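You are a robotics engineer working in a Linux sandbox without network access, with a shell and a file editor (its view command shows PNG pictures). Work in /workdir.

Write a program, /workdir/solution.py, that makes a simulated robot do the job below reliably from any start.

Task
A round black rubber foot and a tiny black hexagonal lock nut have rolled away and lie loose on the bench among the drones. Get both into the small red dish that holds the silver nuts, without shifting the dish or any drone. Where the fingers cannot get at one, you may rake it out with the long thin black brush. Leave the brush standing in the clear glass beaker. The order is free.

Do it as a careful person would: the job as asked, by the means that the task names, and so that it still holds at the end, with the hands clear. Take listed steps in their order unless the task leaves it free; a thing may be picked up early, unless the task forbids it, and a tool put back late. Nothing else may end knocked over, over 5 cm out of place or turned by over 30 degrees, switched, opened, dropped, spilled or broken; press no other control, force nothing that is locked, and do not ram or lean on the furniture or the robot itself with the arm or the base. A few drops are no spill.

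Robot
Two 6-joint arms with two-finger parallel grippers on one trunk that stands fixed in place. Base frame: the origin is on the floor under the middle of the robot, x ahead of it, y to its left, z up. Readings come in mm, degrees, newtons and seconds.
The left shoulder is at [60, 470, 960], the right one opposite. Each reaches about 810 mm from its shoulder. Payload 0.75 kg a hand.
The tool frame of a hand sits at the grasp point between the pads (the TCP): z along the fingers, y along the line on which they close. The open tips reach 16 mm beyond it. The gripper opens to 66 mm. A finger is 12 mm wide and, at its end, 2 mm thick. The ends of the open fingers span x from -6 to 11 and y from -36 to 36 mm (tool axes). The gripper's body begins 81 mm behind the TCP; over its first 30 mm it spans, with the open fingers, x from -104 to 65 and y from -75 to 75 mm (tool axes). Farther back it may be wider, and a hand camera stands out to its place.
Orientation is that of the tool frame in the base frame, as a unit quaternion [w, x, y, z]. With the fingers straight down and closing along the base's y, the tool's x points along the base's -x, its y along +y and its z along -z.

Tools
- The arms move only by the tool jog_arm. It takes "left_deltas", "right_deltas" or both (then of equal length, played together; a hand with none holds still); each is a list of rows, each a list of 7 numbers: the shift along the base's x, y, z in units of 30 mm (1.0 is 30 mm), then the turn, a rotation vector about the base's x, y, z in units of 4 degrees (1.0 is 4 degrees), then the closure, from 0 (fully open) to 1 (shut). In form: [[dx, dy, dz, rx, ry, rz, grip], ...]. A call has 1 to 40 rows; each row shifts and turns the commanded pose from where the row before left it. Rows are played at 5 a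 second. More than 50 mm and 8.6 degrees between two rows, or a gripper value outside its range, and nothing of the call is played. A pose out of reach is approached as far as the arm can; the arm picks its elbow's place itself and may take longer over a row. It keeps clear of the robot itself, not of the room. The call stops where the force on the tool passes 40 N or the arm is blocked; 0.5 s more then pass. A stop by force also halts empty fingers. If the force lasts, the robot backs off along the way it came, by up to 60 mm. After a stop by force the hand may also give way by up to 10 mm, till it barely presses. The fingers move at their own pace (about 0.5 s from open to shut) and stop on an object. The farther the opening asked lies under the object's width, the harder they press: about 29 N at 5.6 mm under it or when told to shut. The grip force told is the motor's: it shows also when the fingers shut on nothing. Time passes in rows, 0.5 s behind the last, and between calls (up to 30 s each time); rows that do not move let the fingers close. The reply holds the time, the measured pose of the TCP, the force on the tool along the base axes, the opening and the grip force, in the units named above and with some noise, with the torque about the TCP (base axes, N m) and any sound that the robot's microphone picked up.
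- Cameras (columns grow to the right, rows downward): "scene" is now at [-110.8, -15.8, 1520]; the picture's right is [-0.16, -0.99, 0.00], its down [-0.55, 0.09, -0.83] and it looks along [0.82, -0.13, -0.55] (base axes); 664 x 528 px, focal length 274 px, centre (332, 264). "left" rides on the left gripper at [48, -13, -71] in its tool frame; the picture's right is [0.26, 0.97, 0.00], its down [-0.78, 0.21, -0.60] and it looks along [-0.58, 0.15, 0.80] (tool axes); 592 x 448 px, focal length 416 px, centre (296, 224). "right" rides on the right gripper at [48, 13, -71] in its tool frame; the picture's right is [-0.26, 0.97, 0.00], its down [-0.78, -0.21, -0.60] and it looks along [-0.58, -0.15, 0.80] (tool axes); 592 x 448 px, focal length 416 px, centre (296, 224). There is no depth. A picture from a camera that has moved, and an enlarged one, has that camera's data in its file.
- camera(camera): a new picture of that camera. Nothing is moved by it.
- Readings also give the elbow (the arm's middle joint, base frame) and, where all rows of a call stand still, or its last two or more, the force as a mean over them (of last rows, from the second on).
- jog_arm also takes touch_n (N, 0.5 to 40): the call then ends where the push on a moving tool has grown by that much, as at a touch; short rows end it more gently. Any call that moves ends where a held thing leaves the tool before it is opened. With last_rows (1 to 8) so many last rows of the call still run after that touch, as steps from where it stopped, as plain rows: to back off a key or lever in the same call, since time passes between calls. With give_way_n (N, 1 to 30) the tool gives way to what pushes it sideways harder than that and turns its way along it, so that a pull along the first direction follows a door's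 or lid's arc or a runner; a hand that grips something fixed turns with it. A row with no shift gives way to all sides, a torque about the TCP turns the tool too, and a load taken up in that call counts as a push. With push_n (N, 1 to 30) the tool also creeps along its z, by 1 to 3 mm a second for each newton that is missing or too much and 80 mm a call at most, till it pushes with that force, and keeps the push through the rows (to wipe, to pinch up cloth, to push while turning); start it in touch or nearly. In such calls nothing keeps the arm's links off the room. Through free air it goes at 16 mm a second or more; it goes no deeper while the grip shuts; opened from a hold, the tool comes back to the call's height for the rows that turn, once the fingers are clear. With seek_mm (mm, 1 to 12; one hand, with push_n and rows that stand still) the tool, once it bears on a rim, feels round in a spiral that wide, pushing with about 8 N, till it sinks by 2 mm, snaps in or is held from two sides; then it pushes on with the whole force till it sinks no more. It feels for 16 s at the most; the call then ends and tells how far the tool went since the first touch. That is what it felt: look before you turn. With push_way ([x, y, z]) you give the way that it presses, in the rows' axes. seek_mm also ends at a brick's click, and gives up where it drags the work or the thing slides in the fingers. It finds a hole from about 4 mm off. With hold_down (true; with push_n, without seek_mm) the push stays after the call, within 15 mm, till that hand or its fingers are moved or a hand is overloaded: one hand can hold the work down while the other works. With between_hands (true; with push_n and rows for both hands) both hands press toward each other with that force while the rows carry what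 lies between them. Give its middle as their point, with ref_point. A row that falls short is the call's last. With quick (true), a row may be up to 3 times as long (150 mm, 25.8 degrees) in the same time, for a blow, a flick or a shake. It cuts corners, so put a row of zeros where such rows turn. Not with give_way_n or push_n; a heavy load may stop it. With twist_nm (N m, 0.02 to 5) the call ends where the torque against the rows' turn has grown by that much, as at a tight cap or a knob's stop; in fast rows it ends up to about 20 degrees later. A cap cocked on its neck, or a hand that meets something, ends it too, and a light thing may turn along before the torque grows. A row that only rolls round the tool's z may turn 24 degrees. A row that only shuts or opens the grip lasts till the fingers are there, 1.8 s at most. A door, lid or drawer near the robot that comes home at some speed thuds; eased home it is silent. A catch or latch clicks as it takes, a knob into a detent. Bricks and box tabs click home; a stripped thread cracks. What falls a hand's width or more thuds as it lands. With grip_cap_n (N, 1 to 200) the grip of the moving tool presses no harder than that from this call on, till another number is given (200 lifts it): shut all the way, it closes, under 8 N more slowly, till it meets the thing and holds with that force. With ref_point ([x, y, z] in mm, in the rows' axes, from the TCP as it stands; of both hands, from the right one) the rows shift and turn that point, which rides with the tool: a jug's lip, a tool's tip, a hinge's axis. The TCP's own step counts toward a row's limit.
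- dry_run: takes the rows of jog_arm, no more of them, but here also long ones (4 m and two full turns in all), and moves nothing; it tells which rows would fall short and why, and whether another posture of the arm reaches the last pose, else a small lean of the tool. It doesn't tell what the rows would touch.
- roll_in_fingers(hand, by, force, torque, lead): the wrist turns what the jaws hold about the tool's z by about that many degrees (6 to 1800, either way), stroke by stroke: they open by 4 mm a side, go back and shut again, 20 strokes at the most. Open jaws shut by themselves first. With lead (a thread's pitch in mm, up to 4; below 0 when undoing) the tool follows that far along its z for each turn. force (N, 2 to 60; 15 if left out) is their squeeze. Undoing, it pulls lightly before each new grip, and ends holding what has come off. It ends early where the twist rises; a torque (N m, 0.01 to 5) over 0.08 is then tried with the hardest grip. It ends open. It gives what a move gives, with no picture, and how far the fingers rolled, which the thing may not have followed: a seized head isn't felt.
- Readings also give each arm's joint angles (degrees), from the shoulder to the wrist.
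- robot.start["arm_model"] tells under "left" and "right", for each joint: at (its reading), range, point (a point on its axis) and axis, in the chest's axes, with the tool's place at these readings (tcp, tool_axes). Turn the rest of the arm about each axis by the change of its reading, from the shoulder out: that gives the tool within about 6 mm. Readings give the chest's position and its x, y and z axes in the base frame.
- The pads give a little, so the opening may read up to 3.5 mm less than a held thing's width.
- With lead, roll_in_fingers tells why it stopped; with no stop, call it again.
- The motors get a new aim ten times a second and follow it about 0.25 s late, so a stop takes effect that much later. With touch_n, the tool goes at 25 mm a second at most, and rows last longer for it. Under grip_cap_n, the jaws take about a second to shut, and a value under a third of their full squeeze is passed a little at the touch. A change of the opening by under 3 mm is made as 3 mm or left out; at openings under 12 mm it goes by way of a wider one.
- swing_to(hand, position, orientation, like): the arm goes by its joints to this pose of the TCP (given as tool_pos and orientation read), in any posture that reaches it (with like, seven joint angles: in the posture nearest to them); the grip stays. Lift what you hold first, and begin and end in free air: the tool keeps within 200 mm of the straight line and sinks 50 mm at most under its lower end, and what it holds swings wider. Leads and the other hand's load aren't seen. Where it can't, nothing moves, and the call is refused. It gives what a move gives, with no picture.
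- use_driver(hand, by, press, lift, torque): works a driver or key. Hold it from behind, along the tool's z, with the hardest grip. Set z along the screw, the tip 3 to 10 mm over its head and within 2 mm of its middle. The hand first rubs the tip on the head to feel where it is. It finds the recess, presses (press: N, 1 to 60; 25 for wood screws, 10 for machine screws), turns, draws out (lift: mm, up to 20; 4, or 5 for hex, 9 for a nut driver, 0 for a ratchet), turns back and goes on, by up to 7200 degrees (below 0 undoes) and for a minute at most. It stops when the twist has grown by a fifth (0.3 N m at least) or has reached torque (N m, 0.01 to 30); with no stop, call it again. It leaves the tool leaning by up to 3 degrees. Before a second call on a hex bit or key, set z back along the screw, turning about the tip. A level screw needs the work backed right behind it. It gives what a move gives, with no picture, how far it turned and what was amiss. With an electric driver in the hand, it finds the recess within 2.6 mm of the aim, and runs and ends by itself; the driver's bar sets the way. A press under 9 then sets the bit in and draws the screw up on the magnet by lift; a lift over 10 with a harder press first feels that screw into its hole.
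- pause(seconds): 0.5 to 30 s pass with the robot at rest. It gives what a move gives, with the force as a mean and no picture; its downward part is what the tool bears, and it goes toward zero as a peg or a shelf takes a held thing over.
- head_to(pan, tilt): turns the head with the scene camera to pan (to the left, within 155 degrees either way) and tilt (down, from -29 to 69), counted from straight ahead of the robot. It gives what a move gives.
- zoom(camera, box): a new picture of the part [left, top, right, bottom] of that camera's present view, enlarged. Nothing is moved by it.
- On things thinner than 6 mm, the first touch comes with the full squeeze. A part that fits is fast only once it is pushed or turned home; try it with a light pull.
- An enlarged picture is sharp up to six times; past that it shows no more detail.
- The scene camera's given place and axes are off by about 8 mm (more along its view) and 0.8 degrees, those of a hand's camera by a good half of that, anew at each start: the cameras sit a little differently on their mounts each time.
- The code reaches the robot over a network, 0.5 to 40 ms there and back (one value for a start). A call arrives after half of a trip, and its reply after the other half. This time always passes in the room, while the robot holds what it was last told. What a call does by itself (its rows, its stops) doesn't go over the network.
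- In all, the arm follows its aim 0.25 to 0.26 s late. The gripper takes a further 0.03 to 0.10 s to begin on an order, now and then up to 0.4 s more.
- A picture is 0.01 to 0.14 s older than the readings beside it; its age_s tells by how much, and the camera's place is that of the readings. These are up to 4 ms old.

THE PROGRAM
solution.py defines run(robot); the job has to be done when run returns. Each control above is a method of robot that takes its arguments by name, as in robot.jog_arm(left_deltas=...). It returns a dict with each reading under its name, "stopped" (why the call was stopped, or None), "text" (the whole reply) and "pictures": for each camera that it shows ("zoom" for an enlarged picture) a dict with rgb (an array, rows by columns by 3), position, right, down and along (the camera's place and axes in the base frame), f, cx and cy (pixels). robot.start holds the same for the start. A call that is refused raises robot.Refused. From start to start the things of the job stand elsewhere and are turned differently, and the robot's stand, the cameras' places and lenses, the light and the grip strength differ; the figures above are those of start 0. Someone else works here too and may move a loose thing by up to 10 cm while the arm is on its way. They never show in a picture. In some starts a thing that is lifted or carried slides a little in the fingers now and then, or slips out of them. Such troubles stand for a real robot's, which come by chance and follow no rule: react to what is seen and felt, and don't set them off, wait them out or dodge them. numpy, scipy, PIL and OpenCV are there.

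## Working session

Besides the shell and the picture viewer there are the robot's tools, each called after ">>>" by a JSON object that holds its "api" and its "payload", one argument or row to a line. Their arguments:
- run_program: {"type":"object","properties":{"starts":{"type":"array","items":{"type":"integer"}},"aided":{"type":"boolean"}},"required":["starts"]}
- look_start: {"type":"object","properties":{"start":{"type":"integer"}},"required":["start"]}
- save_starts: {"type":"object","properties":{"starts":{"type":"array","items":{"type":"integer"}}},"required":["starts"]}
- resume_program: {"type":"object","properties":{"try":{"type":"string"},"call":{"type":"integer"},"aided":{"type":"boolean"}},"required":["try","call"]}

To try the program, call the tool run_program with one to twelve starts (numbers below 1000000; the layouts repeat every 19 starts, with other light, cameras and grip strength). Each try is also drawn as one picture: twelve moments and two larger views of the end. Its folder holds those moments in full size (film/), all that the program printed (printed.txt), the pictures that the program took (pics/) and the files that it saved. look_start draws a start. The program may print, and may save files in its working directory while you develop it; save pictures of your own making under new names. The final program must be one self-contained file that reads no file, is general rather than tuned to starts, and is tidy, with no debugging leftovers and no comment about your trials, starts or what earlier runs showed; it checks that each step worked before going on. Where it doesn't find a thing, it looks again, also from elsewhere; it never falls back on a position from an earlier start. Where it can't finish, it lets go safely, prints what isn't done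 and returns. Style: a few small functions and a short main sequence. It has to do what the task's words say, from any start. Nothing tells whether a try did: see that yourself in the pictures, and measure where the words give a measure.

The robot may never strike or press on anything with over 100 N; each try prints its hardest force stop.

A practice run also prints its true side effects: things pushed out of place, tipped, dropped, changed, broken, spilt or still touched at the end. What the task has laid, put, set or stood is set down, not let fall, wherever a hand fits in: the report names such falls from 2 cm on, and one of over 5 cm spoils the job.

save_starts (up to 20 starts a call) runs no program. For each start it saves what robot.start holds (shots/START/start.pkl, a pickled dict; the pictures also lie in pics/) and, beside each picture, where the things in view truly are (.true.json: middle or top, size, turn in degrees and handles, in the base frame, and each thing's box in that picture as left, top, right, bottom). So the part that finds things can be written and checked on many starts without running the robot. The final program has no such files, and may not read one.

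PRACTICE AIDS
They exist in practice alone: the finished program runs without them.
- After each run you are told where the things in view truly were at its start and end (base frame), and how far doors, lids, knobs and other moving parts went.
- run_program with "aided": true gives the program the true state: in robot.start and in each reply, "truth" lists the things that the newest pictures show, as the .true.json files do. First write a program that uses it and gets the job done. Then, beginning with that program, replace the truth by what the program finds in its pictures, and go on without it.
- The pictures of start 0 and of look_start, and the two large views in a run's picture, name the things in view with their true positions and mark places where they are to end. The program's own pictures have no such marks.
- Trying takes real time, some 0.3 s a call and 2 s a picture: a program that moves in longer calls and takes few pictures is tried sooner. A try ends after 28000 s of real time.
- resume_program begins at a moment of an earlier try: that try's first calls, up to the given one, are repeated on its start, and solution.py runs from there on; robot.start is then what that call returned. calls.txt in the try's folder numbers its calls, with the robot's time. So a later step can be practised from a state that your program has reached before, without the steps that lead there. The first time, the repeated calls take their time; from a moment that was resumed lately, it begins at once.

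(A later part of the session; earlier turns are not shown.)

View /tmp/a.png

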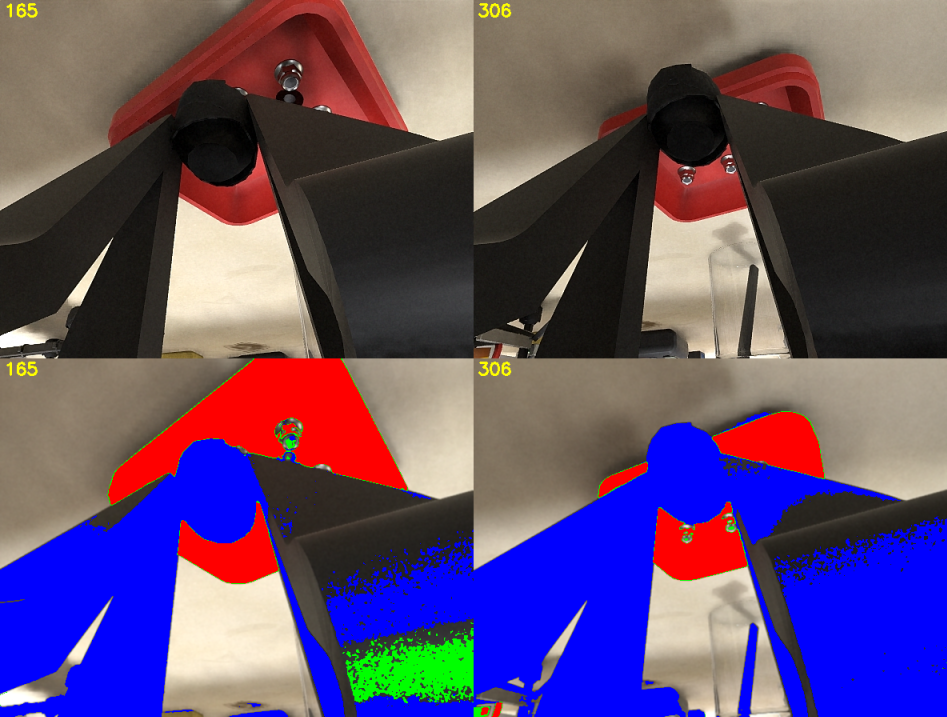

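```bash
cd /workdir; ls; wc -l dev/*.py; cat dev/m_head.py dev/m_see.py
```

```text
__pycache__
dev
pics
runs
sheet.py
shots
solution.py
start0
summ.py
   30 dev/base0.py
   11 dev/calls.py
   18 dev/cols.py
    4 dev/ed.py
   31 dev/exp.py
   26 dev/kin0.py
   32 dev/lagan.py
   15 dev/lib.py
  204 dev/m_arm.py
   62 dev/m_head.py
  363 dev/m_job.py
  222 dev/m_see.py
   39 dev/m_view.py
   24 dev/mos.py
   23 dev/mt.py
   25 dev/pnp0.py
   18 dev/replay.py
    7 dev/show.py
   41 dev/spy.py
   18 dev/t1.py
    9 dev/t2.py
   10 dev/t3.py
   14 dev/t4.py
   27 dev/t5.py
   19 dev/t6.py
   16 dev/t7.py
   23 dev/tips.py
   28 dev/x1.py
   36 dev/x2.py
   13 dev/x3.py
 1408 total
"""Put the rubber foot and the lock nut into the red dish and stand the brush in the beaker."""
from collections import namedtuple

import cv2
import numpy as np
from scipy.optimize import least_squares
from scipy.spatial import ConvexHull, KDTree
from scipy.spatial.transform import Rotation

Thing = namedtuple("Thing", "name width height area likeness hover lift rings")  # mm; area of its outline; lift to carry it
Dish = namedtuple("Dish", "middle rot seen misfit")       # seen: mm of its outline that fit
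Sight = namedtuple("Sight", "place heading view")
Load = namedtuple("Load", "thing pos rot base")           # the pose of the pick; the thing's base in the tool frame
NUT = Thing("lock nut", 11, 8, 77, 0.45, 1.2, 62, ((5, 0), (5.1, 0.9), (4.1, 5.2), (3, 7.7)))
FOOT = Thing("rubber foot", 25, 23, 570, 0.6, 9, 55, ((9, 0), (11.6, 4), (11.8, 17.3), (5.8, 21.8)))
BRUSH = Thing("brush", 9, 12, None, None, 1.2, 205, None)
SPARE = NUT._replace(name="silver nut")
THINGS = NUT, FOOT, BRUSH
BENCH, RIM = 900.0, 995.0                                    # heights; RIM is the beaker's
BEAKER_RADIUS = 35
NECK = 21                                                   # from the bristles to the grip
HANDLE = 130                                                # from the brush's end to its bristles

UP = np.array([0.0, 0.0, 1.0])
BACK = np.array([0.3, 0.0, -1.0])                           # way out from a thing that keeps it in sight, tool frame
GAP = 20                                                    # how much wider than a thing the fingers open
MAX_TRIES = 3
BESIDE = 0.36
FULL_OPEN = 66.0
JOINT_LOW = np.array([-170, -95, 40, -170, 12, -168])
JOINT_HIGH = np.array([170, 66, 165, 170, 122, 168])
FRICTION = np.array([0.13, 1.0, 0.42, 0.1, 0.25, 0.15])     # degrees by which a moving joint trails
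SAG = np.array([0, -1.15, -0.25, 0, -0.05, 0])              # degrees by which the weight pulls it off
FINGER_EDGE = np.array([np.vstack([np.linspace(start, end, 14) + way * np.array(out) for start, end, out in (
    ([7, 4.9, 16], [14, 8.9, -6], [0.4, 0.4, 0.6]), ([7, 0, 16], [-1.8, 0, 16], [0, -0.8, 0.3]),
    ([-1.8, 0, 16], [-8.4, 1.8, -6], [0, -0.9, 0]))]) for way in (-1, 1)])   # inside and outside a fingertip's outline


class Trouble(Exception):
    """A step did not work; the caller looks again and retries."""


class Missing(Trouble):
    """A hand's camera does not show the thing where it was expected."""


def turn(axes, degrees):
    return Rotation.from_euler(axes, degrees, degrees=True).as_matrix()


def tool_rot(heading, tilt):
    """Fingers down, then tilted toward heading; the camera rides on the side behind them."""
    return turn("ZY", [heading, 180 - tilt])


def bearing(vector):
    return np.degrees(np.arctan2(vector[1], vector[0]))


def circle(radius, count=36):
    angles = np.linspace(0, 2 * np.pi, count, endpoint=False)
    return radius * np.c_[np.cos(angles), np.sin(angles), np.zeros(count)]


def disc(radius):
    return cv2.getStructuringElement(cv2.MORPH_ELLIPSE, (2 * int(radius) + 1,) * 2)


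def outlines(mask):
    """The outline of each patch of a mask, also of those that lie in another's hole."""
    found, tree = cv2.findContours(mask.astype(np.uint8), cv2.RETR_CCOMP, cv2.CHAIN_APPROX_NONE)
    return [points[:, 0] for i, points in enumerate(found) if tree[0, i, 3] < 0 and len(points) > 12]


def filled(outline, shape):
    return cv2.fillPoly(np.zeros(shape, np.uint8), [np.rint(outline).astype(np.int32)], 1) > 0


class View:
    """A picture with its camera, sorted into bare bench, black things and red things."""

    def __init__(self, picture):
        self.eye = np.array(picture["position"], float)
        self.axes = np.array([picture["right"], picture["down"], picture["along"]])
        self.f, self.middle = picture["f"], np.array([picture["cx"], picture["cy"]]) - 0.5
        self.rgb = cv2.GaussianBlur(picture["rgb"].astype(np.float32), (0, 0), 0.9) + 2
        self.size = np.array(self.rgb.shape[1::-1])
        self.shown = np.ones(self.rgb.shape[:2], bool)
        r, g, b = self.rgb.transpose(2, 0, 1)
        beige = (g > 70) & (g > 0.8 * r) & (b > 0.55 * r) & (b < 0.98 * r)
        r, g, b = (self.rgb / (np.median(self.rgb[beige], axis=0) if beige.any() else 150)).transpose(2, 0, 1)
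        light = cv2.morphologyEx(cv2.resize(g, None, fx=0.125, fy=0.125, interpolation=cv2.INTER_AREA), cv2.MORPH_CLOSE, disc(14))
        self.shade = g / np.maximum(cv2.resize(cv2.blur(light, (5, 5)), tuple(self.size)), 0.55)
        self.ridge = cv2.morphologyEx(self.shade, cv2.MORPH_BLACKHAT, disc(3))
        tone = self.shade * (1 - 1.6 * np.clip(b / r - 1.05, 0, 0.22))
        coloured = (r > 1.25 * g + 0.03) | (g > 1.25 * r + 0.03)
        self.green = g
        self.red = r > 1.55 * g + 0.04
        self.black = (tone < 0.36) & ~coloured
        self.bare = (tone >= 0.36) & ~coloured & ((b < 1.25 * r + 0.02) | (self.rgb[..., 0] > 235))

    def keep(self, shown):
        """Leave out all but this part of the picture."""
        self.shown, self.black, self.red = shown, self.black & shown, self.red & shown
        return self

    def project(self, points):
        local = (points - self.eye) @ self.axes.T
        return local[..., :2] / np.maximum(local[..., 2:], 1) * self.f + self.middle

    def rays(self, pixels):
        rays = (pixels - self.middle) / self.f @ self.axes[:2] + self.axes[2]
        return rays / np.linalg.norm(rays, axis=-1, keepdims=True)

    def on_level(self, pixels, z):
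        """Where the rays through these pixels meet the height z."""
        rays = self.rays(pixels)
        return self.eye + rays * (z - self.eye[2]) / np.minimum(rays[..., 2:], -0.01)

    def scale(self, point):
        """Pixels to the millimetre around a point."""
        offset = point - self.eye
        return self.f * np.sqrt(np.linalg.norm(offset) / (offset @ self.axes[2]) ** 3)

    def sample(self, image, points):
        """What an image of this view holds where these points appear; zero outside it."""
        u, v = np.moveaxis(np.rint(self.project(points)).astype(int), -1, 0)
        inside = (u >= 0) & (v >= 0) & (u < self.size[0]) & (v < self.size[1])
        return image[v * inside, u * inside] * inside


def grid(middle, half_x, half_y, z, step=1.0):
    x, y = np.meshgrid(np.arange(-half_x, half_x + step, step), np.arange(-half_y, half_y + step, step))
    return np.dstack([x + middle[0], y + middle[1], np.full(x.shape, z)])


def patches(view, mask, z):
    """Hull, place (at the height z) and area in mm2 of each patch that lies wholly in the picture."""
    for outline in outlines(mask):
        hull = cv2.convexHull(outline)[:, 0]
        moments = cv2.moments(hull)
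        if moments["m00"] > 20 and (hull > 0).all() and (hull < view.size - 1).all():
            place = view.on_level(np.array([moments["m10"], moments["m01"]]) / moments["m00"], z)
            yield hull, place, moments["m00"] / view.scale(place) ** 2


def edge_scores(view, pairs, places):
    """For each place of a grid, the share of the pairs that straddle a dark thing's edge when set there."""
    inner, outer = view.sample(np.log(view.rgb.max(axis=2)), places[:, :, None, None] + pairs).transpose(2, 0, 1, 3)
    return cv2.GaussianBlur(np.clip(2 * (outer - inner), -1, 1).mean(axis=2), (0, 0), 1.0)


def match_lump(view, thing, base, within):
    """Where on the level of base the thing's outline fits best, and how well."""
    hull = cv2.convexHull(view.project(np.vstack([circle(radius) + base + z * UP for radius, z in thing.rings])).astype(np.float32))[:, 0]
    hull = np.vstack([hull, hull[:1]])
    run = np.r_[0, np.cumsum(np.linalg.norm(np.diff(hull, axis=0), axis=1))]
    outline = np.transpose([np.interp(np.arange(60) * run[-1] / 60, run, column) for column in hull.T])
    along = np.roll(outline, -1, axis=0) - np.roll(outline, 1, axis=0)
    middle = base + thing.height / 2 * UP
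    out = along[:, ::-1] * [1, -1] / np.linalg.norm(along, axis=1, keepdims=True) * view.scale(middle) * (0.3 + thing.width / 35)
    pairs = view.eye + view.rays(np.array([outline - out, outline + out])) * np.linalg.norm(middle - view.eye) - base
    places = grid(base, within, within, base[2], 0.5)
    scores = np.max([edge_scores(view, (pairs + base - middle) * size + middle - base, places) for size in (0.92, 1, 1.08)], axis=0)
    return places.reshape(-1, 3)[scores.argmax()], scores.max()


def find_lumps(view, thing):
    """The black patches of the thing's size that no wire leads to, the likeliest first."""
    found = []
    for hull, place, area in patches(view, ~view.bare, BENCH + 0.45 * thing.height):
        misfit = abs(np.log(area / thing.area))
        short, long = sorted(cv2.minAreaRect(hull)[1])
        if misfit < 0.6 and long < 1.6 * short:
            inside = filled(hull, view.black.shape)
            away = cv2.distanceTransform((~inside).astype(np.uint8), cv2.DIST_L2, 3) / view.scale(place)
            black, wire = view.black[inside].mean(), view.ridge[(away > 2.5) & (away < 6)].max()
            if black > 0.45 and wire < 0.4:
                base, score = match_lump(view, thing, place * [1, 1, 0] + BENCH * UP, 6)
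                found += [(misfit - black + 4 * wire - score, Sight(base, None, view))] * int(score > thing.likeness)
    return [sight for _, sight in sorted(found, key=lambda pair: pair[0])]


def find_brushes(view, slack):
    """Long black patches with a head: where it begins on the handle's axis, and the heading from there to the end."""
    for outline in outlines(view.black):
        rim = view.on_level(outline, BENCH + 6)[:, :2]
        low, high = rim.min(axis=0), rim.max(axis=0)
        if not 90 < np.linalg.norm(high - low) < 260:
            continue
        places = grid((low + high) / 2, *(high - low) / 2, BENCH + 6, 0.5)
        points = handle = places[view.sample(filled(outline, view.black.shape), places)]
        for _ in range(3):
            if len(handle) < 1000:
                break
            middle = handle.mean(axis=0)
            axis = np.linalg.eigh(np.cov(handle.T))[1][:, 2]
            along = (points - middle) @ axis
            slices = ((along - along.min()) / 2).astype(int)
            widths = np.bincount(slices) / 8
            wide = widths > np.median(widths) + 7
            handle = points[~wide[slices] & (widths[slices] > 0.7 * np.median(widths))]
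        if len(handle) >= 1000 and 4 < np.median(widths) < 14.5 and 0.02 < wide.mean() < 0.33:
            head = along[wide[slices]]
            start = head[abs(head).argmin()]
            if abs(along - start).max() > HANDLE - slack:
                yield Sight(middle + start * axis - 6 * UP, bearing(-start * axis), view)


def find(view, thing, slack=12):
    """All that looks like the thing on the part of the bench that the arms serve; the brush may seem short by slack."""
    sights = find_brushes(view, slack) if thing is BRUSH else find_lumps(view, thing)
    return [sight for sight in sights if 200 < sight.place[0] < 700 and abs(sight.place[1]) < 440]


def dish_ring(radius, z, count=24):
    """A level line round the dish, in its own frame; radius is that of the corners."""
    ring = circle(1, count) @ turn("z", 180 / count)
    return ring * radius + np.sign(ring) * [36.3, 31.7, 0] + z * UP


def fit_dish(view, middle, yaw):
    """Fit the dish to the red outline, of which a part may be hidden."""
    outline = np.vstack([np.zeros((0, 2), int)] + [part for part in outlines(view.red) if len(part) > 100])
    outline = outline[np.linalg.norm(view.on_level(outline, middle[2] + 15) - middle, axis=1) < 130]
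    beside = cv2.dilate(view.green, disc(4))[outline[:, 1], outline[:, 0]]
    outline = outline[((outline > 1) & (outline < view.size - 2)).all(axis=1) & (beside > BESIDE)][::3]
    shell, scale = np.vstack([dish_ring(14.7, 8), dish_ring(15.4, 17), dish_ring(13.5, 22.2)]), view.scale(middle)

    def gaps(change, soft):
        sides = ConvexHull(view.project(shell @ turn("zxy", change[3:] + [yaw, 0, 0]).T + middle + change[:3])).equations
        outside = (outline @ sides[:, :2].T + sides[:, 2]).max(axis=1) / scale
        return np.r_[soft * np.arctan(outside / soft), change / [100, 100, 8, 20, 1, 1]]

    change = np.zeros(6)
    for soft in (8, 2, 0.5):
        fit = least_squares(gaps, change, args=(soft,), max_nfev=30)
        change = fit.x
    seen = (abs(fit.fun[:-6]) < 0.5).sum() * 3 / scale
    return Dish(middle + change[:3], turn("zxy", change[3:] + [yaw, 0, 0]), seen, fit.cost)


def find_dish(view):
    """The fitted dish, if the largest red patch has its size."""
    for outline in sorted(outlines(view.red), key=cv2.contourArea)[-1:]:
        (x, y), sides, yaw = cv2.minAreaRect(view.on_level(outline, BENCH + 15)[:, :2].astype(np.float32))
        if 85 < min(sides) and max(sides) < 140:
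            return min((fit_dish(view, np.array([x, y, BENCH]), yaw + extra) for extra in (0, 90)), key=lambda dish: dish.misfit)


def dish_contents(view, dish):
    """The things that show in the dish, each with its spot in the dish's frame."""
    scale, mouth = view.scale(dish.middle), filled(view.project(dish_ring(10, 22) @ dish.rot.T + dish.middle), view.red.shape)
    glow = view.rgb[..., 0] * mouth / np.percentile(view.rgb[mouth, 0], 70)
    dark, spots, contents = mouth & (glow < 0.32), grid([0, 0], 41, 36, 0).reshape(-1, 3), []
    rest = dark | mouth & (~view.red | (glow < 0.65 * cv2.morphologyEx(glow, cv2.MORPH_CLOSE, disc(7 * scale))))
    for thing, mask, needed in ((FOOT, rest, 0.8), (NUT, dark, 0.25), (SPARE, rest, 0.6)):
        body = np.vstack([circle(radius * part, 12) + (z + 2) * UP for radius, z in thing.rings for part in (0.5, 1)])
        points = (spots[:, None] + body) @ dish.rot.T + dish.middle
        while (cover := view.sample(mask & rest, points).mean(axis=1)).max() > needed:
            contents.append((thing, spots[cover.argmax()]))
            outline = cv2.convexHull(view.project(points[cover.argmax()]).astype(np.float32))[:, 0]
            rest = rest & (cv2.distanceTransform(np.uint8(~filled(outline, rest.shape)), cv2.DIST_L2, 3) > scale * thing.width / 10)
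    return contents


def find_beaker(view, middle, half_x, half_y):
    """The middle of the beaker's rim, which shows as a thin dark ring, or None."""
    places = grid(middle, half_x, half_y, RIM)
    lines = view.sample(np.clip(view.ridge / 0.1, 0, 1), places).astype(np.float32)
    off = abs(np.linalg.norm(grid([0, 0], 44, 44, 0), axis=2) - BEAKER_RADIUS)
    on, beside = off < 1, (off > 4) & (off < 8)
    score = cv2.filter2D(lines, -1, on / on.sum() - 1.5 * beside / beside.sum(), borderType=cv2.BORDER_CONSTANT)
    return places.reshape(-1, 3)[score.argmax()] if score.max() > 0.22 else None


def brush_stands(view, beaker):
    """Whether a long black thing rises from the beaker's floor through its mouth."""
    mouth = filled(view.project(beaker + circle(BEAKER_RADIUS + 6)), view.black.shape)
    for outline in outlines(cv2.morphologyEx(np.uint8(view.black), cv2.MORPH_CLOSE, disc(3))):
        away = np.linalg.norm((view.on_level(outline, BENCH + 8) - beaker)[:, :2], axis=1)
        if away.min() < BEAKER_RADIUS + 15 and away.max() > 80 and mouth[outline[:, 1], outline[:, 0]].any():
            return True
    return False
```

```bash
cd /workdir; cat dev/m_arm.py
```

```text
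class Arm:
    """One arm, steered joint by joint so that sag and friction can be allowed for."""

    def __init__(self, robot, side):
        self.robot, self.side = robot, side
        model = robot.start["arm_model"][side]
        shoulder, elbow, wrist = np.array(model["point"])[[1, 3, 5]]
        self.shoulder = shoulder + robot.start["chest position"]
        self.upper, self.fore = np.linalg.norm([elbow - shoulder, wrist - elbow], axis=1)
        self.hand = np.linalg.norm(model["tcp"] - wrist)
        self.crook = model["at"][3] - np.degrees(np.arccos((elbow - shoulder) @ (wrist - elbow) / self.upper / self.fore))
        self.sag, self.way, self.grip = SAG, np.zeros(6), 0.0
        self.read(robot.start)
        self.aim = self.pos, self.rot

    def fk(self, q):
        fore = turn("ZY", [q[0], q[1] + q[2]])
        rot = fore @ turn("ZYZ", q[3:])
        elbow = self.shoulder + self.upper * turn("ZY", [q[0], q[1] + self.crook])[:, 2]
        return elbow + self.fore * fore[:, 2] + self.hand * rot[:, 2], rot

    def ik(self, pos, rot):
        x, y, z = pos - self.hand * rot[:, 2] - self.shoulder
        cos = (x * x + y * y + z * z - self.upper ** 2 - self.fore ** 2) / (2 * self.upper * self.fore)
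        bend = np.arccos(np.clip(cos, -1, 1))
        lean = np.arctan2(np.hypot(x, y), z) - np.arctan2(self.fore * np.sin(bend), self.upper + self.fore * np.cos(bend))
        q = np.degrees([np.arctan2(y, x), lean, bend]) + [0, -self.crook, self.crook]
        wrist = Rotation.from_matrix(turn("ZY", [q[0], q[1] + q[2]]).T @ rot)
        return np.r_[q, wrist.as_euler("ZYZ", degrees=True)]

    def margin(self, pos, rot):
        """Degrees left to the nearest joint limit at this pose."""
        q = self.ik(pos, rot)
        return min((q - JOINT_LOW).min(), (JOINT_HIGH - q).min())

    def within_reach(self, pos, rot):
        """pos, drawn in toward the shoulder as far as the arm needs."""
        while self.ik(pos, rot)[2] < JOINT_LOW[2]:
            pos = pos + (self.shoulder - pos) * [0.01, 0.01, 0]
        return pos

    def read(self, reply):
        self.pos = np.array(reply[self.side + "_tool_pos"])
        self.rot = Rotation.from_quat(reply[self.side + "_orientation"], scalar_first=True).as_matrix()
        self.opening = reply[self.side + "_opening"]
        self.q, self.parked = self.ik(self.pos, self.rot), False

    def play(self, rows, **options):
        for first in range(0, len(rows), 40):
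            reply = self.robot.jog_arm(**{self.side + "_deltas": rows[first:first + 40]}, **options)
            self.read(reply)
            if reply["stopped"]:
                self.aim = self.pos, self.rot
                raise Trouble(f"the {self.side} arm stopped: {reply['stopped']}")

    def follow(self, path, free=True):
        """Play a list of joint postures, each aimed ahead by what the joints will trail."""
        before = self.q
        rows = []
        for q in path:
            self.way = np.where(abs(q - before) > 0.06, np.sign(q - before), self.way)
            pos, rot = self.fk(q + self.sag + FRICTION * self.way)
            spin = Rotation.from_matrix(rot @ self.aim[1].T).as_rotvec(degrees=True)
            step = np.r_[(pos - self.aim[0]) / 30, spin / 4]
            parts = int(max(np.linalg.norm(step[:3]) / 1.6, np.linalg.norm(step[3:]) / 2.1)) + 1
            rows += [[*(step / parts).tolist(), self.grip]] * parts
            self.aim, before = (pos, rot), q
        self.play(rows + [[0] * 6 + [self.grip]])
        if free:
            self.sag = self.sag + 0.4 * np.clip(path[-1] - self.q, -1, 1)

    def travel(self, pos, rot):
        """Go through free air, all joints in step."""
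        goal = self.ik(pos, rot)
        count = int(max(abs(goal - self.q).max() / 6, np.linalg.norm(pos - self.pos) / 30)) + 2
        self.follow(np.linspace(self.q, goal, count + 1)[1:])

    def line(self, pos, rot, step=15, free=True):
        """Go in a straight line; free is false where the tool may touch something."""
        if self.ik(pos, rot)[2] < 20:
            raise Trouble(f"the {self.side} arm cannot reach there")
        spin = Rotation.from_matrix(rot @ self.rot.T).as_rotvec()
        count = int(max(np.linalg.norm(pos - self.pos) / step, np.degrees(np.linalg.norm(spin)) / 5)) + 1
        self.follow([self.ik(self.pos + (pos - self.pos) * part, Rotation.from_rotvec(spin * part).as_matrix() @ self.rot)
                     for part in np.arange(1, count + 1) / count], free)

    def settle(self, pos, rot, within=1.5):
        """Go in a line, and again while the tool rests too far beside the goal."""
        for _ in range(4):
            self.line(pos, rot, 10)
            if np.linalg.norm((pos - self.pos)[:2]) < within:
                break

    def nudge(self, up):
        self.aim = self.aim[0] + up * UP, self.aim[1]
        self.play([[0, 0, float(up) / 30, 0, 0, 0, self.grip], [0] * 6 + [self.grip]])

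    def lower_to(self, pos, rot):
        """Come down to pos from above, so that the joints' friction holds no surprise at the end."""
        self.settle(pos + 12 * UP, rot)
        self.line(pos + 5 * UP, rot, 3, free=False)
        for _ in range(2):
            if self.pos[2] > pos[2] + 0.5:
                self.nudge(max(pos[2] - self.pos[2], -6))

    def touch_down(self):
        """Sink in short steps till something holds the tool up, then ease off."""
        start = self.pos[2]
        lags = []
        for depth in range(2, 37, 2):
            self.nudge(-2)
            lag = self.pos[2] - (start - depth)
            lags.append(lag)
            if lag > 2.5:
                dbg('touch', np.array(lags), _spy.last[self.side + '_wrist_force'])
                return self.nudge(lag)
        raise Trouble("nothing was felt below the tool")

    def open_to(self, width, **options):
        self.grip = 1 - float(width) / FULL_OPEN
        self.play([[0] * 6 + [self.grip]] * 2, **options)

    def park(self):
        """Lift the hand out of the head camera's view; this also tells where the motors aim."""
        pos, rot = self.shoulder + [200, -0.08 * self.shoulder[1], 270], tool_rot(0, 15)
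        self.travel(pos, rot)
        quat = Rotation.from_matrix(rot).as_quat(scalar_first=True)
        self.read(self.robot.swing_to(hand=self.side, position=pos.tolist(), orientation=quat.tolist()))
        self.aim, self.sag, self.parked = (pos, rot), SAG, True


class Hand(Arm):
    """An arm with its camera and what it holds."""

    def __init__(self, robot, side):
        super().__init__(robot, side)
        told = (robot.start["pictures"][side]["position"] - self.pos) @ self.rot
        self.mounts = told + np.array([grid([0, 0], 18, 18, z, 0.5) for z in range(-15, 16, 3)]) @ turn("y", -30).T
        self.evidence = np.zeros(self.mounts.shape[:3])
        self.load = None

    def look(self):
        """A picture, its camera moved to where the fingertips in all pictures so far show that it truly sits."""
        view = View(self.robot.camera(camera=self.side)["pictures"][self.side])
        if self.load is None:
            tips = np.hstack([(FINGER_EDGE + [0, self.opening / 2, 0]) * [1, side, 1] for side in (-1, 1)]) @ self.rot.T
            scores = np.array([edge_scores(view, tips, view.eye - layer @ self.rot.T) for layer in self.mounts])
            self.evidence += scores
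            dbg('mount', self.mounts.reshape(-1, 3)[scores.argmax()], round(100 * scores.max()), self.mounts.reshape(-1, 3)[self.evidence.argmax()])
        view.eye = self.pos + self.rot @ self.mounts.reshape(-1, 3)[self.evidence.argmax()]
        return view

    def look_down_at(self, place):
        """A picture from well above, without the fingers."""
        rot = tool_rot(bearing(place - self.shoulder), 0)
        self.travel(self.within_reach(place + rot @ [75, 0, -260], rot), rot)
        view = self.look()
        tips = self.pos + (FINGER_EDGE[1, [0, 14, 27]] + [0, self.opening / 2, 0]) * [[[1, -1, 1]], [[1, 1, 1]]] @ self.rot.T
        left, right = view.project(tips)
        width, height = view.size
        return view.keep(filled(np.vstack([[0, 0], [0, left[0, 1] + 30], left, [left[2, 0], height], [right[2, 0] + 60, height], right[::-1], [width, right[0, 1] - 10], [width, 0]]), view.shown.shape))

    def tip_height(self):
        return (self.pos + hand_points(self.opening) @ self.rot.T)[:, 2].min()

    def holds(self, thing):
        return 0.55 * thing.width < self.opening < 1.15 * thing.width + 3

    def check_hold(self):
        if not self.holds(self.load.thing):
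            raise Trouble(f"the {self.load.thing.name} slipped")

    def let_go(self, wider):
        self.load = None
        self.open_to(min(self.opening + wider, FULL_OPEN))

    def put_back(self):
        """Set what is held down where it was taken."""
        thing, pos, rot, _ = self.load
        self.line(np.r_[self.pos[:2], max(self.pos[2], pos[2] + thing.lift)], self.rot)
        self.travel(pos + thing.lift * UP, rot)
        self.line(pos + 10 * UP, rot)
        self.touch_down()

    def withdraw(self):
        """Put back whatever is still held and park with open fingers. Tells whether the hand got there."""
        for _ in range(3):
            try:
                if self.load and self.holds(self.load.thing):
                    self.put_back()
                if self.grip == 1:
                    self.let_go(12)
                if not self.parked:
                    above = np.r_[self.pos[:2] - 30 * self.rot[:2, 2], max(self.pos[2], RIM + 70)]
                    self.line(self.within_reach(above, self.rot), self.rot, 25)
                    self.grip = 0.0
                    self.park()
                return True
            except (Trouble, self.robot.Refused) as trouble:
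                print("Trouble:", trouble)
        self.let_go(12)
        return False
```

```bash
cd /workdir; cat dev/m_job.py; cat dev/spy.py
```

```text
def hand_points(opening):
    """Points on the fingers and under the gripper's body, in the tool frame."""
    fingers = [(2.5 + x * (4.5 + 0.35 * up), side * (opening / 2 + 2 + 0.2 * up), 16 - up)
               for up in (0, 4, 8, 14, 20, 30, 45, 65) for x in (-1, 0, 1) for side in (-1, 1)]
    return np.vstack([fingers, grid([-20, 0], 85, 76.5, -81, 17).reshape(-1, 3), grid([65, 0], 0, 76.5, -111, 17).reshape(-1, 3)])


def head_view(robot):
    """The whole bench top, enlarged in three parts that are set side by side."""
    whole = View(robot.camera(camera="scene")["pictures"]["scene"])
    left, top, width, height = whole.size[0] / 2, whole.project(np.array([730, 0, RIM]))[1], *whole.size * 5 / 16
    parts = [robot.zoom(camera="scene", box=[left + width * i, top, left + width * (i + 1), top + height])["pictures"]["zoom"]
             for i in (-1.5, -0.5, 0.5)]
    view = View(dict(parts[0], rgb=np.hstack([part["rgb"] for part in parts])))
    labels = cv2.connectedComponents(view.bare.astype(np.uint8), connectivity=4)[1]
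    return whole, view.keep(np.maximum.accumulate((labels == np.bincount(labels[labels > 0]).argmax())[::-1])[::-1])


def close_up(robot, camera, view, point, half):
    """An enlargement of the camera's view that reaches half millimetres to either side of the point."""
    size = view.size * min(2 * half * view.scale(point) / view.size[0], 1)
    corner = np.clip(view.project(point) - size / 2, 0, view.size - size)
    near = View(robot.zoom(camera=camera, box=np.r_[corner, corner + size].round(2).tolist())["pictures"]["zoom"])
    near.eye = view.eye
    return near


class Bench:
    """What the cameras have shown of the bench."""

    def __init__(self, robot):
        self.robot, self.placed, self.misses = robot, set(), []
        self.survey()

    def survey(self):
        """Look anew with the head camera; both hands are parked."""
        self.whole, self.view = head_view(self.robot)
        self.beaker, self.dish, self.sights = None, None, {thing: [] for thing in THINGS}
        self.add("scene", self.whole, self.view)
        if self.beaker is not None and brush_stands(self.view, self.beaker):
            self.placed.add(BRUSH)

    def add(self, camera, whole, view):
        """Take from this view what is not yet known."""
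        if self.beaker is None:
            self.beaker = find_beaker(view, [500, 150], 230, 400)
        if (dish := find_dish(view)) and dish.seen > 240:
            contents = dish_contents(close_up(self.robot, camera, whole, dish.middle, 150), dish)
            self.placed |= {thing for thing, _ in contents}
            dbg('contents', *[t.name[0] + '(%d,%d)' % tuple(s[:2]) for t, s in contents])
            if self.dish is None:
                self.dish, self.contents = dish._replace(middle=view.on_level(view.project(dish.middle), BENCH)), contents
        for thing in THINGS:
            self.sights[thing] += [sight for sight in find(view, thing)
                                   if all(np.linalg.norm(sight.place - miss) > 8 for miss in self.misses)]
        dbg('bench: beaker', self.beaker, 'dish', self.dish and self.dish.middle[:2], 'sights', [[s.place[:2].round().tolist() for s in v] for v in self.sights.values()], 'placed', [t.name[0] for t in self.placed])

    def shows(self, thing):
        return thing in self.placed or self.sights[thing] and (self.beaker if thing is BRUSH else self.dish) is not None

    def search(self, hands, thing):
        """Look from above with the hands' cameras till the thing and its goal are known."""
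        for hand in hands:
            places = [np.array([x, np.sign(hand.shoulder[1]) * y, BENCH]) for x, y in ((420, 60), (420, 290), (570, 300), (570, 130))]
            for place in ([self.dish.middle] if self.dish else []) + places:
                view = hand.look_down_at(place)
                self.add(hand.side, view, view)
                if self.shows(thing):
                    return hand.park()
            hand.park()
        self.misses = []
        raise Trouble(f"the {thing.name} or its goal is nowhere in sight")

    def obstacles(self, view, place):
        """Points that may belong to something other than the thing at this place."""
        labels = cv2.connectedComponents((view.shown & ~view.bare).astype(np.uint8))[1]
        clutter = (labels > 0) & ~np.isin(labels, view.sample(labels, circle(2.5) + place + 4 * UP))
        points = []
        if np.linalg.norm(place - self.dish.middle) > 30 and (dish := find_dish(view)):
            shell = np.vstack([dish_ring(15, up, 160) for up in (2, 9, 16, 22)]) @ dish.rot.T + dish.middle
            outline = cv2.convexHull(view.project(shell).astype(np.float32))[:, 0]
            clutter &= cv2.dilate(np.uint8(filled(outline, clutter.shape)), disc(8 * view.scale(dish.middle))) == 0
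            points.append(shell - dish.middle + view.on_level(view.project(dish.middle), BENCH))
        for up in range(8, 90, 8):
            if up <= 16:
                places = grid(place, 180, 180, BENCH, 3).reshape(-1, 3)
            places = places[view.sample(clutter, places + up * UP)]
            points.append(places + up * UP)
        if self.beaker is not None:
            points += [circle(BEAKER_RADIUS + 3) + self.beaker + up * UP for up in range(-90, 80 if BRUSH in self.placed else 1, 6)]
        return KDTree(np.vstack(points))


def crowding(obstacles, pos, rot, opening):
    """The room, in mm, that the hand would lack on its way in to this pose; the last millimetres count threefold."""
    points = hand_points(opening) @ rot.T + pos
    room = obstacles.query([points + back * rot @ BACK for back in (0, 15, 30, 45, 70, 100)], distance_upper_bound=20)[0].min()
    return max(0, 20 - room) + 2 * max(0, 6 - room)


def plan_lump(hands, bench, thing, sight):
    """The hand and turn that take the thing with the most room and, tilted about alike, reach the dish."""
    place, obstacles, plans = sight.place, bench.obstacles(sight.view, sight.place), []
    for hand in hands:
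        outward = bearing(bench.dish.middle - hand.shoulder)
        needed = next((tilt for tilt in range(0, 46, 5) if hand.margin(bench.dish.middle + 30 * UP, tool_rot(outward, tilt)) > 5), None)
        for tilt in range(0, 46, 5) if needed is not None else []:
            for swing in range(-90, 91, 10) if tilt >= needed - (10 if thing is NUT else 0) else []:
                rot = tool_rot(bearing(place - hand.shoulder) + swing, tilt)
                pos = grasp_pose(thing, place, rot)
                if min(hand.margin(pos, rot), hand.margin(*first_look(thing, place, rot))) > 4:
                    plans.append((crowding(obstacles, pos, rot, thing.width + GAP) + abs(swing) / 20 + tilt / 3, hand, rot, tilt, swing, needed))
    if not plans:
        raise Trouble(f"no hand reaches both the {thing.name} and the dish")
    best = min(plans, key=lambda plan: plan[0])
    dbg('plan', round(best[0], 1), best[1].side, best[3:])
    return best[1:3]


def plan_spot(hand, bench, shift):
    """The free spot in the dish (in its frame) and the turn of the hand that keep clear of what lies there."""
    thing, _, picked, base = hand.load
    spots = grid([0, 0], 26, 20, 0).reshape(-1, 3)
    room = np.minimum(45 - abs(spots[:, 0]), 40 - abs(spots[:, 1]))
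    wall = grid([0, 0], 48, 44, 0, 2).reshape(-1, 3)
    points = [wall[(abs(wall[:, 0]) > 45) | (abs(wall[:, 1]) > 40)] + up * UP for up in (6, 14, 22)]
    for other, spot in bench.contents:
        room = np.minimum(room, np.linalg.norm(spots - spot, axis=1) - other.width / 2)
        points += [circle(other.width / 2 - 1, 18) + spot + up * UP for up in range(4, other.height + 3, 3)]
    if thing is NUT and FOOT not in bench.placed:
        room = np.minimum(room, np.linalg.norm(spots - spots[room.argmax()], axis=1) - FOOT.width / 2 - 1)
    best = np.argsort(-room)[:1 if thing is FOOT else 150]
    inside, around, plans = KDTree(np.vstack(points)), bench.obstacles(bench.view, bench.dish.middle), []
    for more in (0, 5, 10, 15, 20):
        for swing in range(-60, 61, 5):
            rot = tool_rot(bearing(bench.dish.middle - hand.shoulder) + swing, np.degrees(np.arccos(-picked[2, 2])) + more)
            fingers = (hand_points(hand.opening + 6)[:36] - base) @ rot.T @ bench.dish.rot
            clear = inside.query(spots[best, None] + 2 * UP + fingers, distance_upper_bound=9)[0].min(axis=1)
            score = np.minimum(clear, 8) + np.minimum(room[best] - thing.width / 2, 6)
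            spot = spots[best[score.argmax()]]
            pos = bench.dish.middle + bench.dish.rot @ spot - rot @ base
            if hand.margin(pos + shift + 30 * UP, rot) > 3:
                cost = crowding(around, pos, rot, hand.opening) / 2 + abs(swing) / 30 + more * thing.width / 60 - score.max()
                plans.append((cost, spot, rot, more, swing, clear[score.argmax()], room[best[score.argmax()]]))
    if not plans:
        raise Trouble("the dish is out of reach")
    best = min(plans, key=lambda plan: plan[0])
    dbg('spot', best[1], 'cost,more,swing,clear,room', np.array([best[0], *best[3:]]))
    return best[1:3]


def upright(rot, heading):
    """The turn of a hand that took the lying brush at rot, once the brush's end points down."""
    return turn("ZY", [heading + 180, 90]) @ turn("z", -bearing(rot[:, 2] - rot[:, 0])) @ rot


def plan_brush(hands, bench, sight):
    """The hand and turn that take the brush next to its head, and the heading at which it goes into the beaker."""
    place, heading, view = sight
    obstacles, plans = bench.obstacles(view, place), []
    for hand in hands:
        for tilt in (20, 25, 30, 35):
            for lean in (0, -8, 8, -16, 16):
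                rot = turn("ZXY", [heading, lean, 180 - tilt])
                pos = grasp_pose(BRUSH, place, rot)
                if min(hand.margin(pos, rot), hand.margin(*first_look(BRUSH, place, rot)), hand.margin(pos + 200 * UP, rot)) > 3:
                    for swing in range(-80, 81, 10):
                        inward = bearing(bench.beaker - hand.shoulder) + swing
                        if min(hand.margin(bench.beaker + up * UP, upright(rot, inward)) for up in (10, 130)) > 5:
                            hides = max(0, 50 - abs(inward - bearing(bench.beaker - bench.view.eye)))
                            plans.append((crowding(obstacles, pos, rot, BRUSH.width + GAP) + abs(tilt - 30) / 5 + abs(lean) / 3 + abs(swing) / 20 + hides / 5, hand, rot, inward, tilt, lean, swing))
    if not plans:
        raise Trouble("no hand reaches both the brush and the beaker")
    best = min(plans, key=lambda plan: plan[0])
    dbg('plan', round(best[0], 1), best[1].side, best[3:])
    return best[1:4]


def grasp_pose(thing, place, rot):
    """Where the TCP belongs so that the ends of the pads lie on the thing."""
    pos = place - rot @ [2.5, 0, 12 if thing is FOOT else 14]
    if thing is BRUSH:
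        pos += NECK * turn("z", bearing(rot[:, 2] - rot[:, 0]))[:, 0]
    return np.r_[pos[:2], place[2] + thing.hover - (hand_points(thing.width + GAP) @ rot[2]).min()]


def first_look(thing, place, rot):
    """A pose on the way in to a grasp, looking down steeply, where the fingers are still higher than the beaker."""
    rot = rot @ turn("y", 15 if thing is BRUSH else 0)
    pos, way = grasp_pose(thing, place, rot), rot @ BACK
    return pos + way * max(130, (RIM + 45 - pos[2]) / way[2]), rot


def locate(hand, thing, place, rot, within):
    """Find the thing anew with the hand's camera; for the brush, the hand's turn is set along it."""
    view = hand.look()
    sights = find(view, thing, slack=45)
    dbg('locate', thing.name, [(s.place - place)[:2] for s in sights], truth(thing.name, [s.place for s in sights]))
    for sight in sights:
        if np.linalg.norm(sight.place - place) < within:
            if thing is BRUSH:
                return sight.place, turn("z", sight.heading - bearing(rot[:, 2] - rot[:, 0])) @ rot, view
            return track(view, thing, sight.place, 8), rot, view
    raise Missing(f"the {thing.name} is not where it was seen")


def track(view, thing, place, within):
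    """Follow a lump by its edges, which also show in the hand's shadow."""
    new, score = match_lump(view, thing, place, within)
    dbg('track', new - place, round(100 * score))
    if score < 0.35:
        raise Trouble(f"the {thing.name} is no longer before the fingers")
    return new


def pick(hand, thing, place, rot):
    """Close in on the thing by sight, feel for the bench, grip and lift. Gives where the thing stood."""
    pos, steep = first_look(thing, place, rot)
    hand.travel(np.r_[pos[:2], max(pos[2], RIM + 100)], steep)
    hand.line(pos, steep, 25)
    place, rot, view = locate(hand, thing, place, rot, 60)
    hand.grip = 1 - (thing.width + GAP) / FULL_OPEN
    hand.line(grasp_pose(thing, place, rot) + 45 * rot @ BACK, rot)
    if thing is BRUSH:
        place, rot, view = locate(hand, thing, place, rot, 25)
    else:
        place = track(view := hand.look(), thing, place, 16)
    pos = grasp_pose(thing, place, rot)
    hand.lower_to(pos + (8 - thing.hover) * UP, rot)
    hand.touch_down()
    place = view.on_level(view.project(place), hand.tip_height())
    if abs(place[2] - BENCH) > 16:
        raise Trouble("the fingers met something other than the bench")
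    for attempt in range(4):
        place = place if thing is BRUSH else track(hand.look(), thing, place, 11)
        pos = grasp_pose(thing, place, rot)
        dbg('level', round(place[2], 1), 'off', (pos - hand.pos) @ turn('z', bearing(rot[:, 2] - rot[:, 0])))
        if attempt and np.linalg.norm(pos - hand.pos) < 1 + thing.width / 10 or attempt == 3:
            break
        hand.line(hand.pos + 8 * UP, rot, 4, free=False)
        hand.lower_to(pos, rot)
    hand.open_to(0, grip_cap_n=6)
    dbg('soft', hand.opening, hand.pos - pos)
    hand.open_to(0, grip_cap_n=200)
    dbg('gripped', hand.opening, round(place[2], 1), _spy.last[hand.side + '_wrist_force'])
    if not hand.holds(thing):
        raise Trouble(f"the fingers missed the {thing.name}")
    hand.load = Load(thing, hand.pos, hand.rot, (place - hand.pos) @ hand.rot * [1, 0, 1])
    hand.line(hand.pos + thing.lift * UP, rot)
    dbg('lifted', hand.opening, 'base', hand.load.base)
    hand.check_hold()
    return place


def put_in_dish(hand, bench, shift):
    """Carry the held thing to a free spot, aim by the dish's outline and set it down."""
    spot, rot = plan_spot(hand, bench, shift)
    thing, base = hand.load.thing, hand.load.base
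    middle, yaw = bench.dish.middle + shift, bearing(bench.dish.rot[:, 0])
    pos = middle + turn("z", yaw) @ spot + 2 * UP - rot @ base
    for back, within in (([50, 0, -85], 40), ([30, 0, -50], 10)):
        hand.line(pos + rot @ back, rot, 20)
        hand.check_hold()
        dish = fit_dish(hand.look(), middle, yaw)
        twist = dish.rot @ turn("z", -yaw)
        dbg('dish', dish.middle - middle, 'twist', Rotation.from_matrix(twist).as_rotvec(degrees=True), 'seen', round(dish.seen), round(dish.misfit, 1), truth('nut dish', [dish.middle]))
        if dish.seen < 80 or np.linalg.norm(dish.middle - middle) > within:
            raise Trouble("the dish is not where it was seen")
        held = hand.pos + hand.rot @ base
        middle = held + (dish.middle - held) @ twist
        pos = middle + turn("z", yaw) @ spot + 2 * UP - rot @ base
    hand.line(pos + 30 * UP, rot, 12)
    hand.check_hold()
    hand.lower_to(pos + 3 * UP, rot)
    dbg('above', hand.pos - pos, hand.opening, in_dish(thing.name, spot, hand))
    hand.let_go(5 + thing.width / 8)
    hand.line(hand.pos + 40 * UP, rot, 8)
    dbg('left', in_dish(thing.name, spot, hand))


def brush_end(view, before, expected):
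    """The point nearest to the expected one on the ray through the hanging brush's lower end, or None."""
    pixels = np.dstack(np.meshgrid(*map(np.arange, view.size)))
    new = view.black & ~before.sample(before.black, view.on_level(pixels, RIM))
    new = cv2.morphologyEx(new.astype(np.uint8), cv2.MORPH_OPEN, disc(2 * view.scale(expected))) > 0
    rays = view.rays(pixels[new])
    points = view.eye + rays * (rays @ (expected - view.eye))[:, None]
    points = points[np.linalg.norm(points - expected, axis=1) < 50]
    return points[np.argsort(points[:, 2])[:40]].mean(axis=0) if len(points) > 100 else None


def put_in_beaker(hand, bench, inward, shift):
    """Turn the brush upright, aim its end with the head camera, lower it to the floor and lean it over."""
    robot, picked = hand.robot, hand.load.rot
    tip = hand.load.base + (HANDLE * turn("z", bearing(picked[:, 2] - picked[:, 0]))[:, 0] + 6 * UP) @ picked * [1, 0, 1]
    rot = upright(picked, inward)
    beaker = bench.beaker
    hand.travel(beaker + shift + 35 * UP - rot @ tip, rot)
    for attempt in range(4):
        hand.line(beaker + shift + 25 * UP - rot @ tip, rot)
        hand.check_hold()
        end = hand.pos + hand.rot @ tip
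        view = close_up(robot, "scene", bench.whole, beaker, 190)
        beaker, seen = find_beaker(view, beaker, 120, 120), brush_end(view, bench.view, end - shift)
        dbg('beaker', beaker, 'end', seen, 'expected', end - shift, hand.opening, end_truth())
        if beaker is None or seen is None:
            raise Trouble("the brush cannot be aimed at the beaker")
        shift = end - seen
        if np.linalg.norm((beaker - seen)[:2]) < 8:
            break
    end = beaker + shift
    end[2] = BENCH + shift[2] + 3
    hand.line(end + 14 * UP - rot @ tip, rot, 10)
    hand.touch_down()
    dbg('floor', end_truth())
    end = hand.pos + hand.rot @ tip
    rot = turn("ZYZ", [inward, 12, -inward]) @ rot
    hand.line(end - rot @ tip, rot, 4, free=False)
    dbg('leaned', end_truth())
    hand.let_go(16)
    hand.line(hand.pos - 60 * rot[:, 2], rot, 10)
    dbg('released', end_truth())


def attempt(hands, bench, thing):
    """One go at bringing the thing to its goal."""
    if not bench.shows(thing):
        bench.search(hands if thing is BRUSH else hands[::-1], thing)
    if thing in bench.placed:
        return
    sight = bench.sights[thing][0]
    try:
        if thing is BRUSH:
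            hand, rot, inward = plan_brush(hands, bench, sight)
            put_in_beaker(hand, bench, inward, pick(hand, thing, sight.place, rot) - sight.place)
        else:
            hand, rot = plan_lump(hands, bench, thing, sight)
            put_in_dish(hand, bench, pick(hand, thing, sight.place, rot) - sight.place)
    except Missing:
        bench.misses.append(sight.place)
        raise


def run(robot):
    hands = [Hand(robot, side) for side in ("left", "right")]
    for hand in hands:
        hand.park()
    robot.head_to(pan=0, tilt=47)
    bench = Bench(robot)
    for thing in [thing for thing in THINGS for _ in range(MAX_TRIES)] * 2:
        if thing in bench.placed:
            continue
        try:
            attempt(hands, bench, thing)
        except (Trouble, robot.Refused) as trouble:
            print("Trouble:", trouble)
        if not all([hand.withdraw() for hand in hands]):
            break
        bench.survey()
    undone = [thing.name for thing in THINGS if thing not in bench.placed]
    print("Not done: " + ", ".join(undone) if undone else "All done.")

# ---------------- development only ----------------
import pickle as _pickle, time as _time, traceback as _tb
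class Spy:
    def __init__(s, robot):
        s._r = robot; s.start = robot.start; s.Refused = robot.Refused; s.log = [('start', {}, robot.start)]; s.truth = {}; s._t(robot.start); s.last=robot.start
    def _t(s, r):
        for t in r.get('truth') or []:
            s.truth[t['name']] = t
    def note(s, tag, data): s.log.append((tag, data, None))
    def __getattr__(s, name):
        f = getattr(s._r, name)
        def call(**kw):
            r = f(**kw); s._t(r); s.log.append((name, kw, r))
            if 'clock' in r: s.last=r
            if r.get('stopped'): print('   STOP', name, r['stopped'])
            return r
        return call
    def dump(s): _pickle.dump(s.log, open('log.pkl', 'wb'))
def dbg(*a): print('[%d %.0f]'%(len(_spy.log)-1,_spy.last['clock']),*[str(x).replace('array','').replace('np.float64','') for x in a])
def truth(name, found):
    t=_spy.truth.get({'brush':'flux brush'}.get(name,name))
    return t and ('true',t['centre'],t['tilt'],[(f-t['centre'])[:2] for f in found][:1])
def in_dish(name, spot, hand):
    t,d=_spy.truth.get(name),_spy.truth.get('nut dish')
    if t and d:
        p=(np.array(t['centre'])-d['centre'])@turn('z',d['yaw']); return 'err',min((p*s-spot for s in (1,-1)),key=lambda e:np.linalg.norm(e[:2]))[:2],'z',t['foot_top_z'][0],'tilt',t['tilt'],'dish',d['centre'][:2]
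def end_truth():
    t,b=_spy.truth.get('flux brush'),_spy.truth.get('lab beaker')
    return t and b and ('brush-beaker',np.array(t['centre'])-b['centre'],t['foot_top_z'],'tilt',t['tilt'],'beaker',b['centre'],b['tilt'])
_run = run
def run(robot):
    np.set_printoptions(suppress=True, precision=1, linewidth=200)
    global _spy
    _spy = spy = Spy(robot)
    import sys
    out=sys.stdout; sys.stdout=open('dev.txt','w')
    try: _run(spy)
    except Exception: print(_tb.format_exc())
    finally:
        spy.dump(); sys.stdout.close(); sys.stdout=out
```

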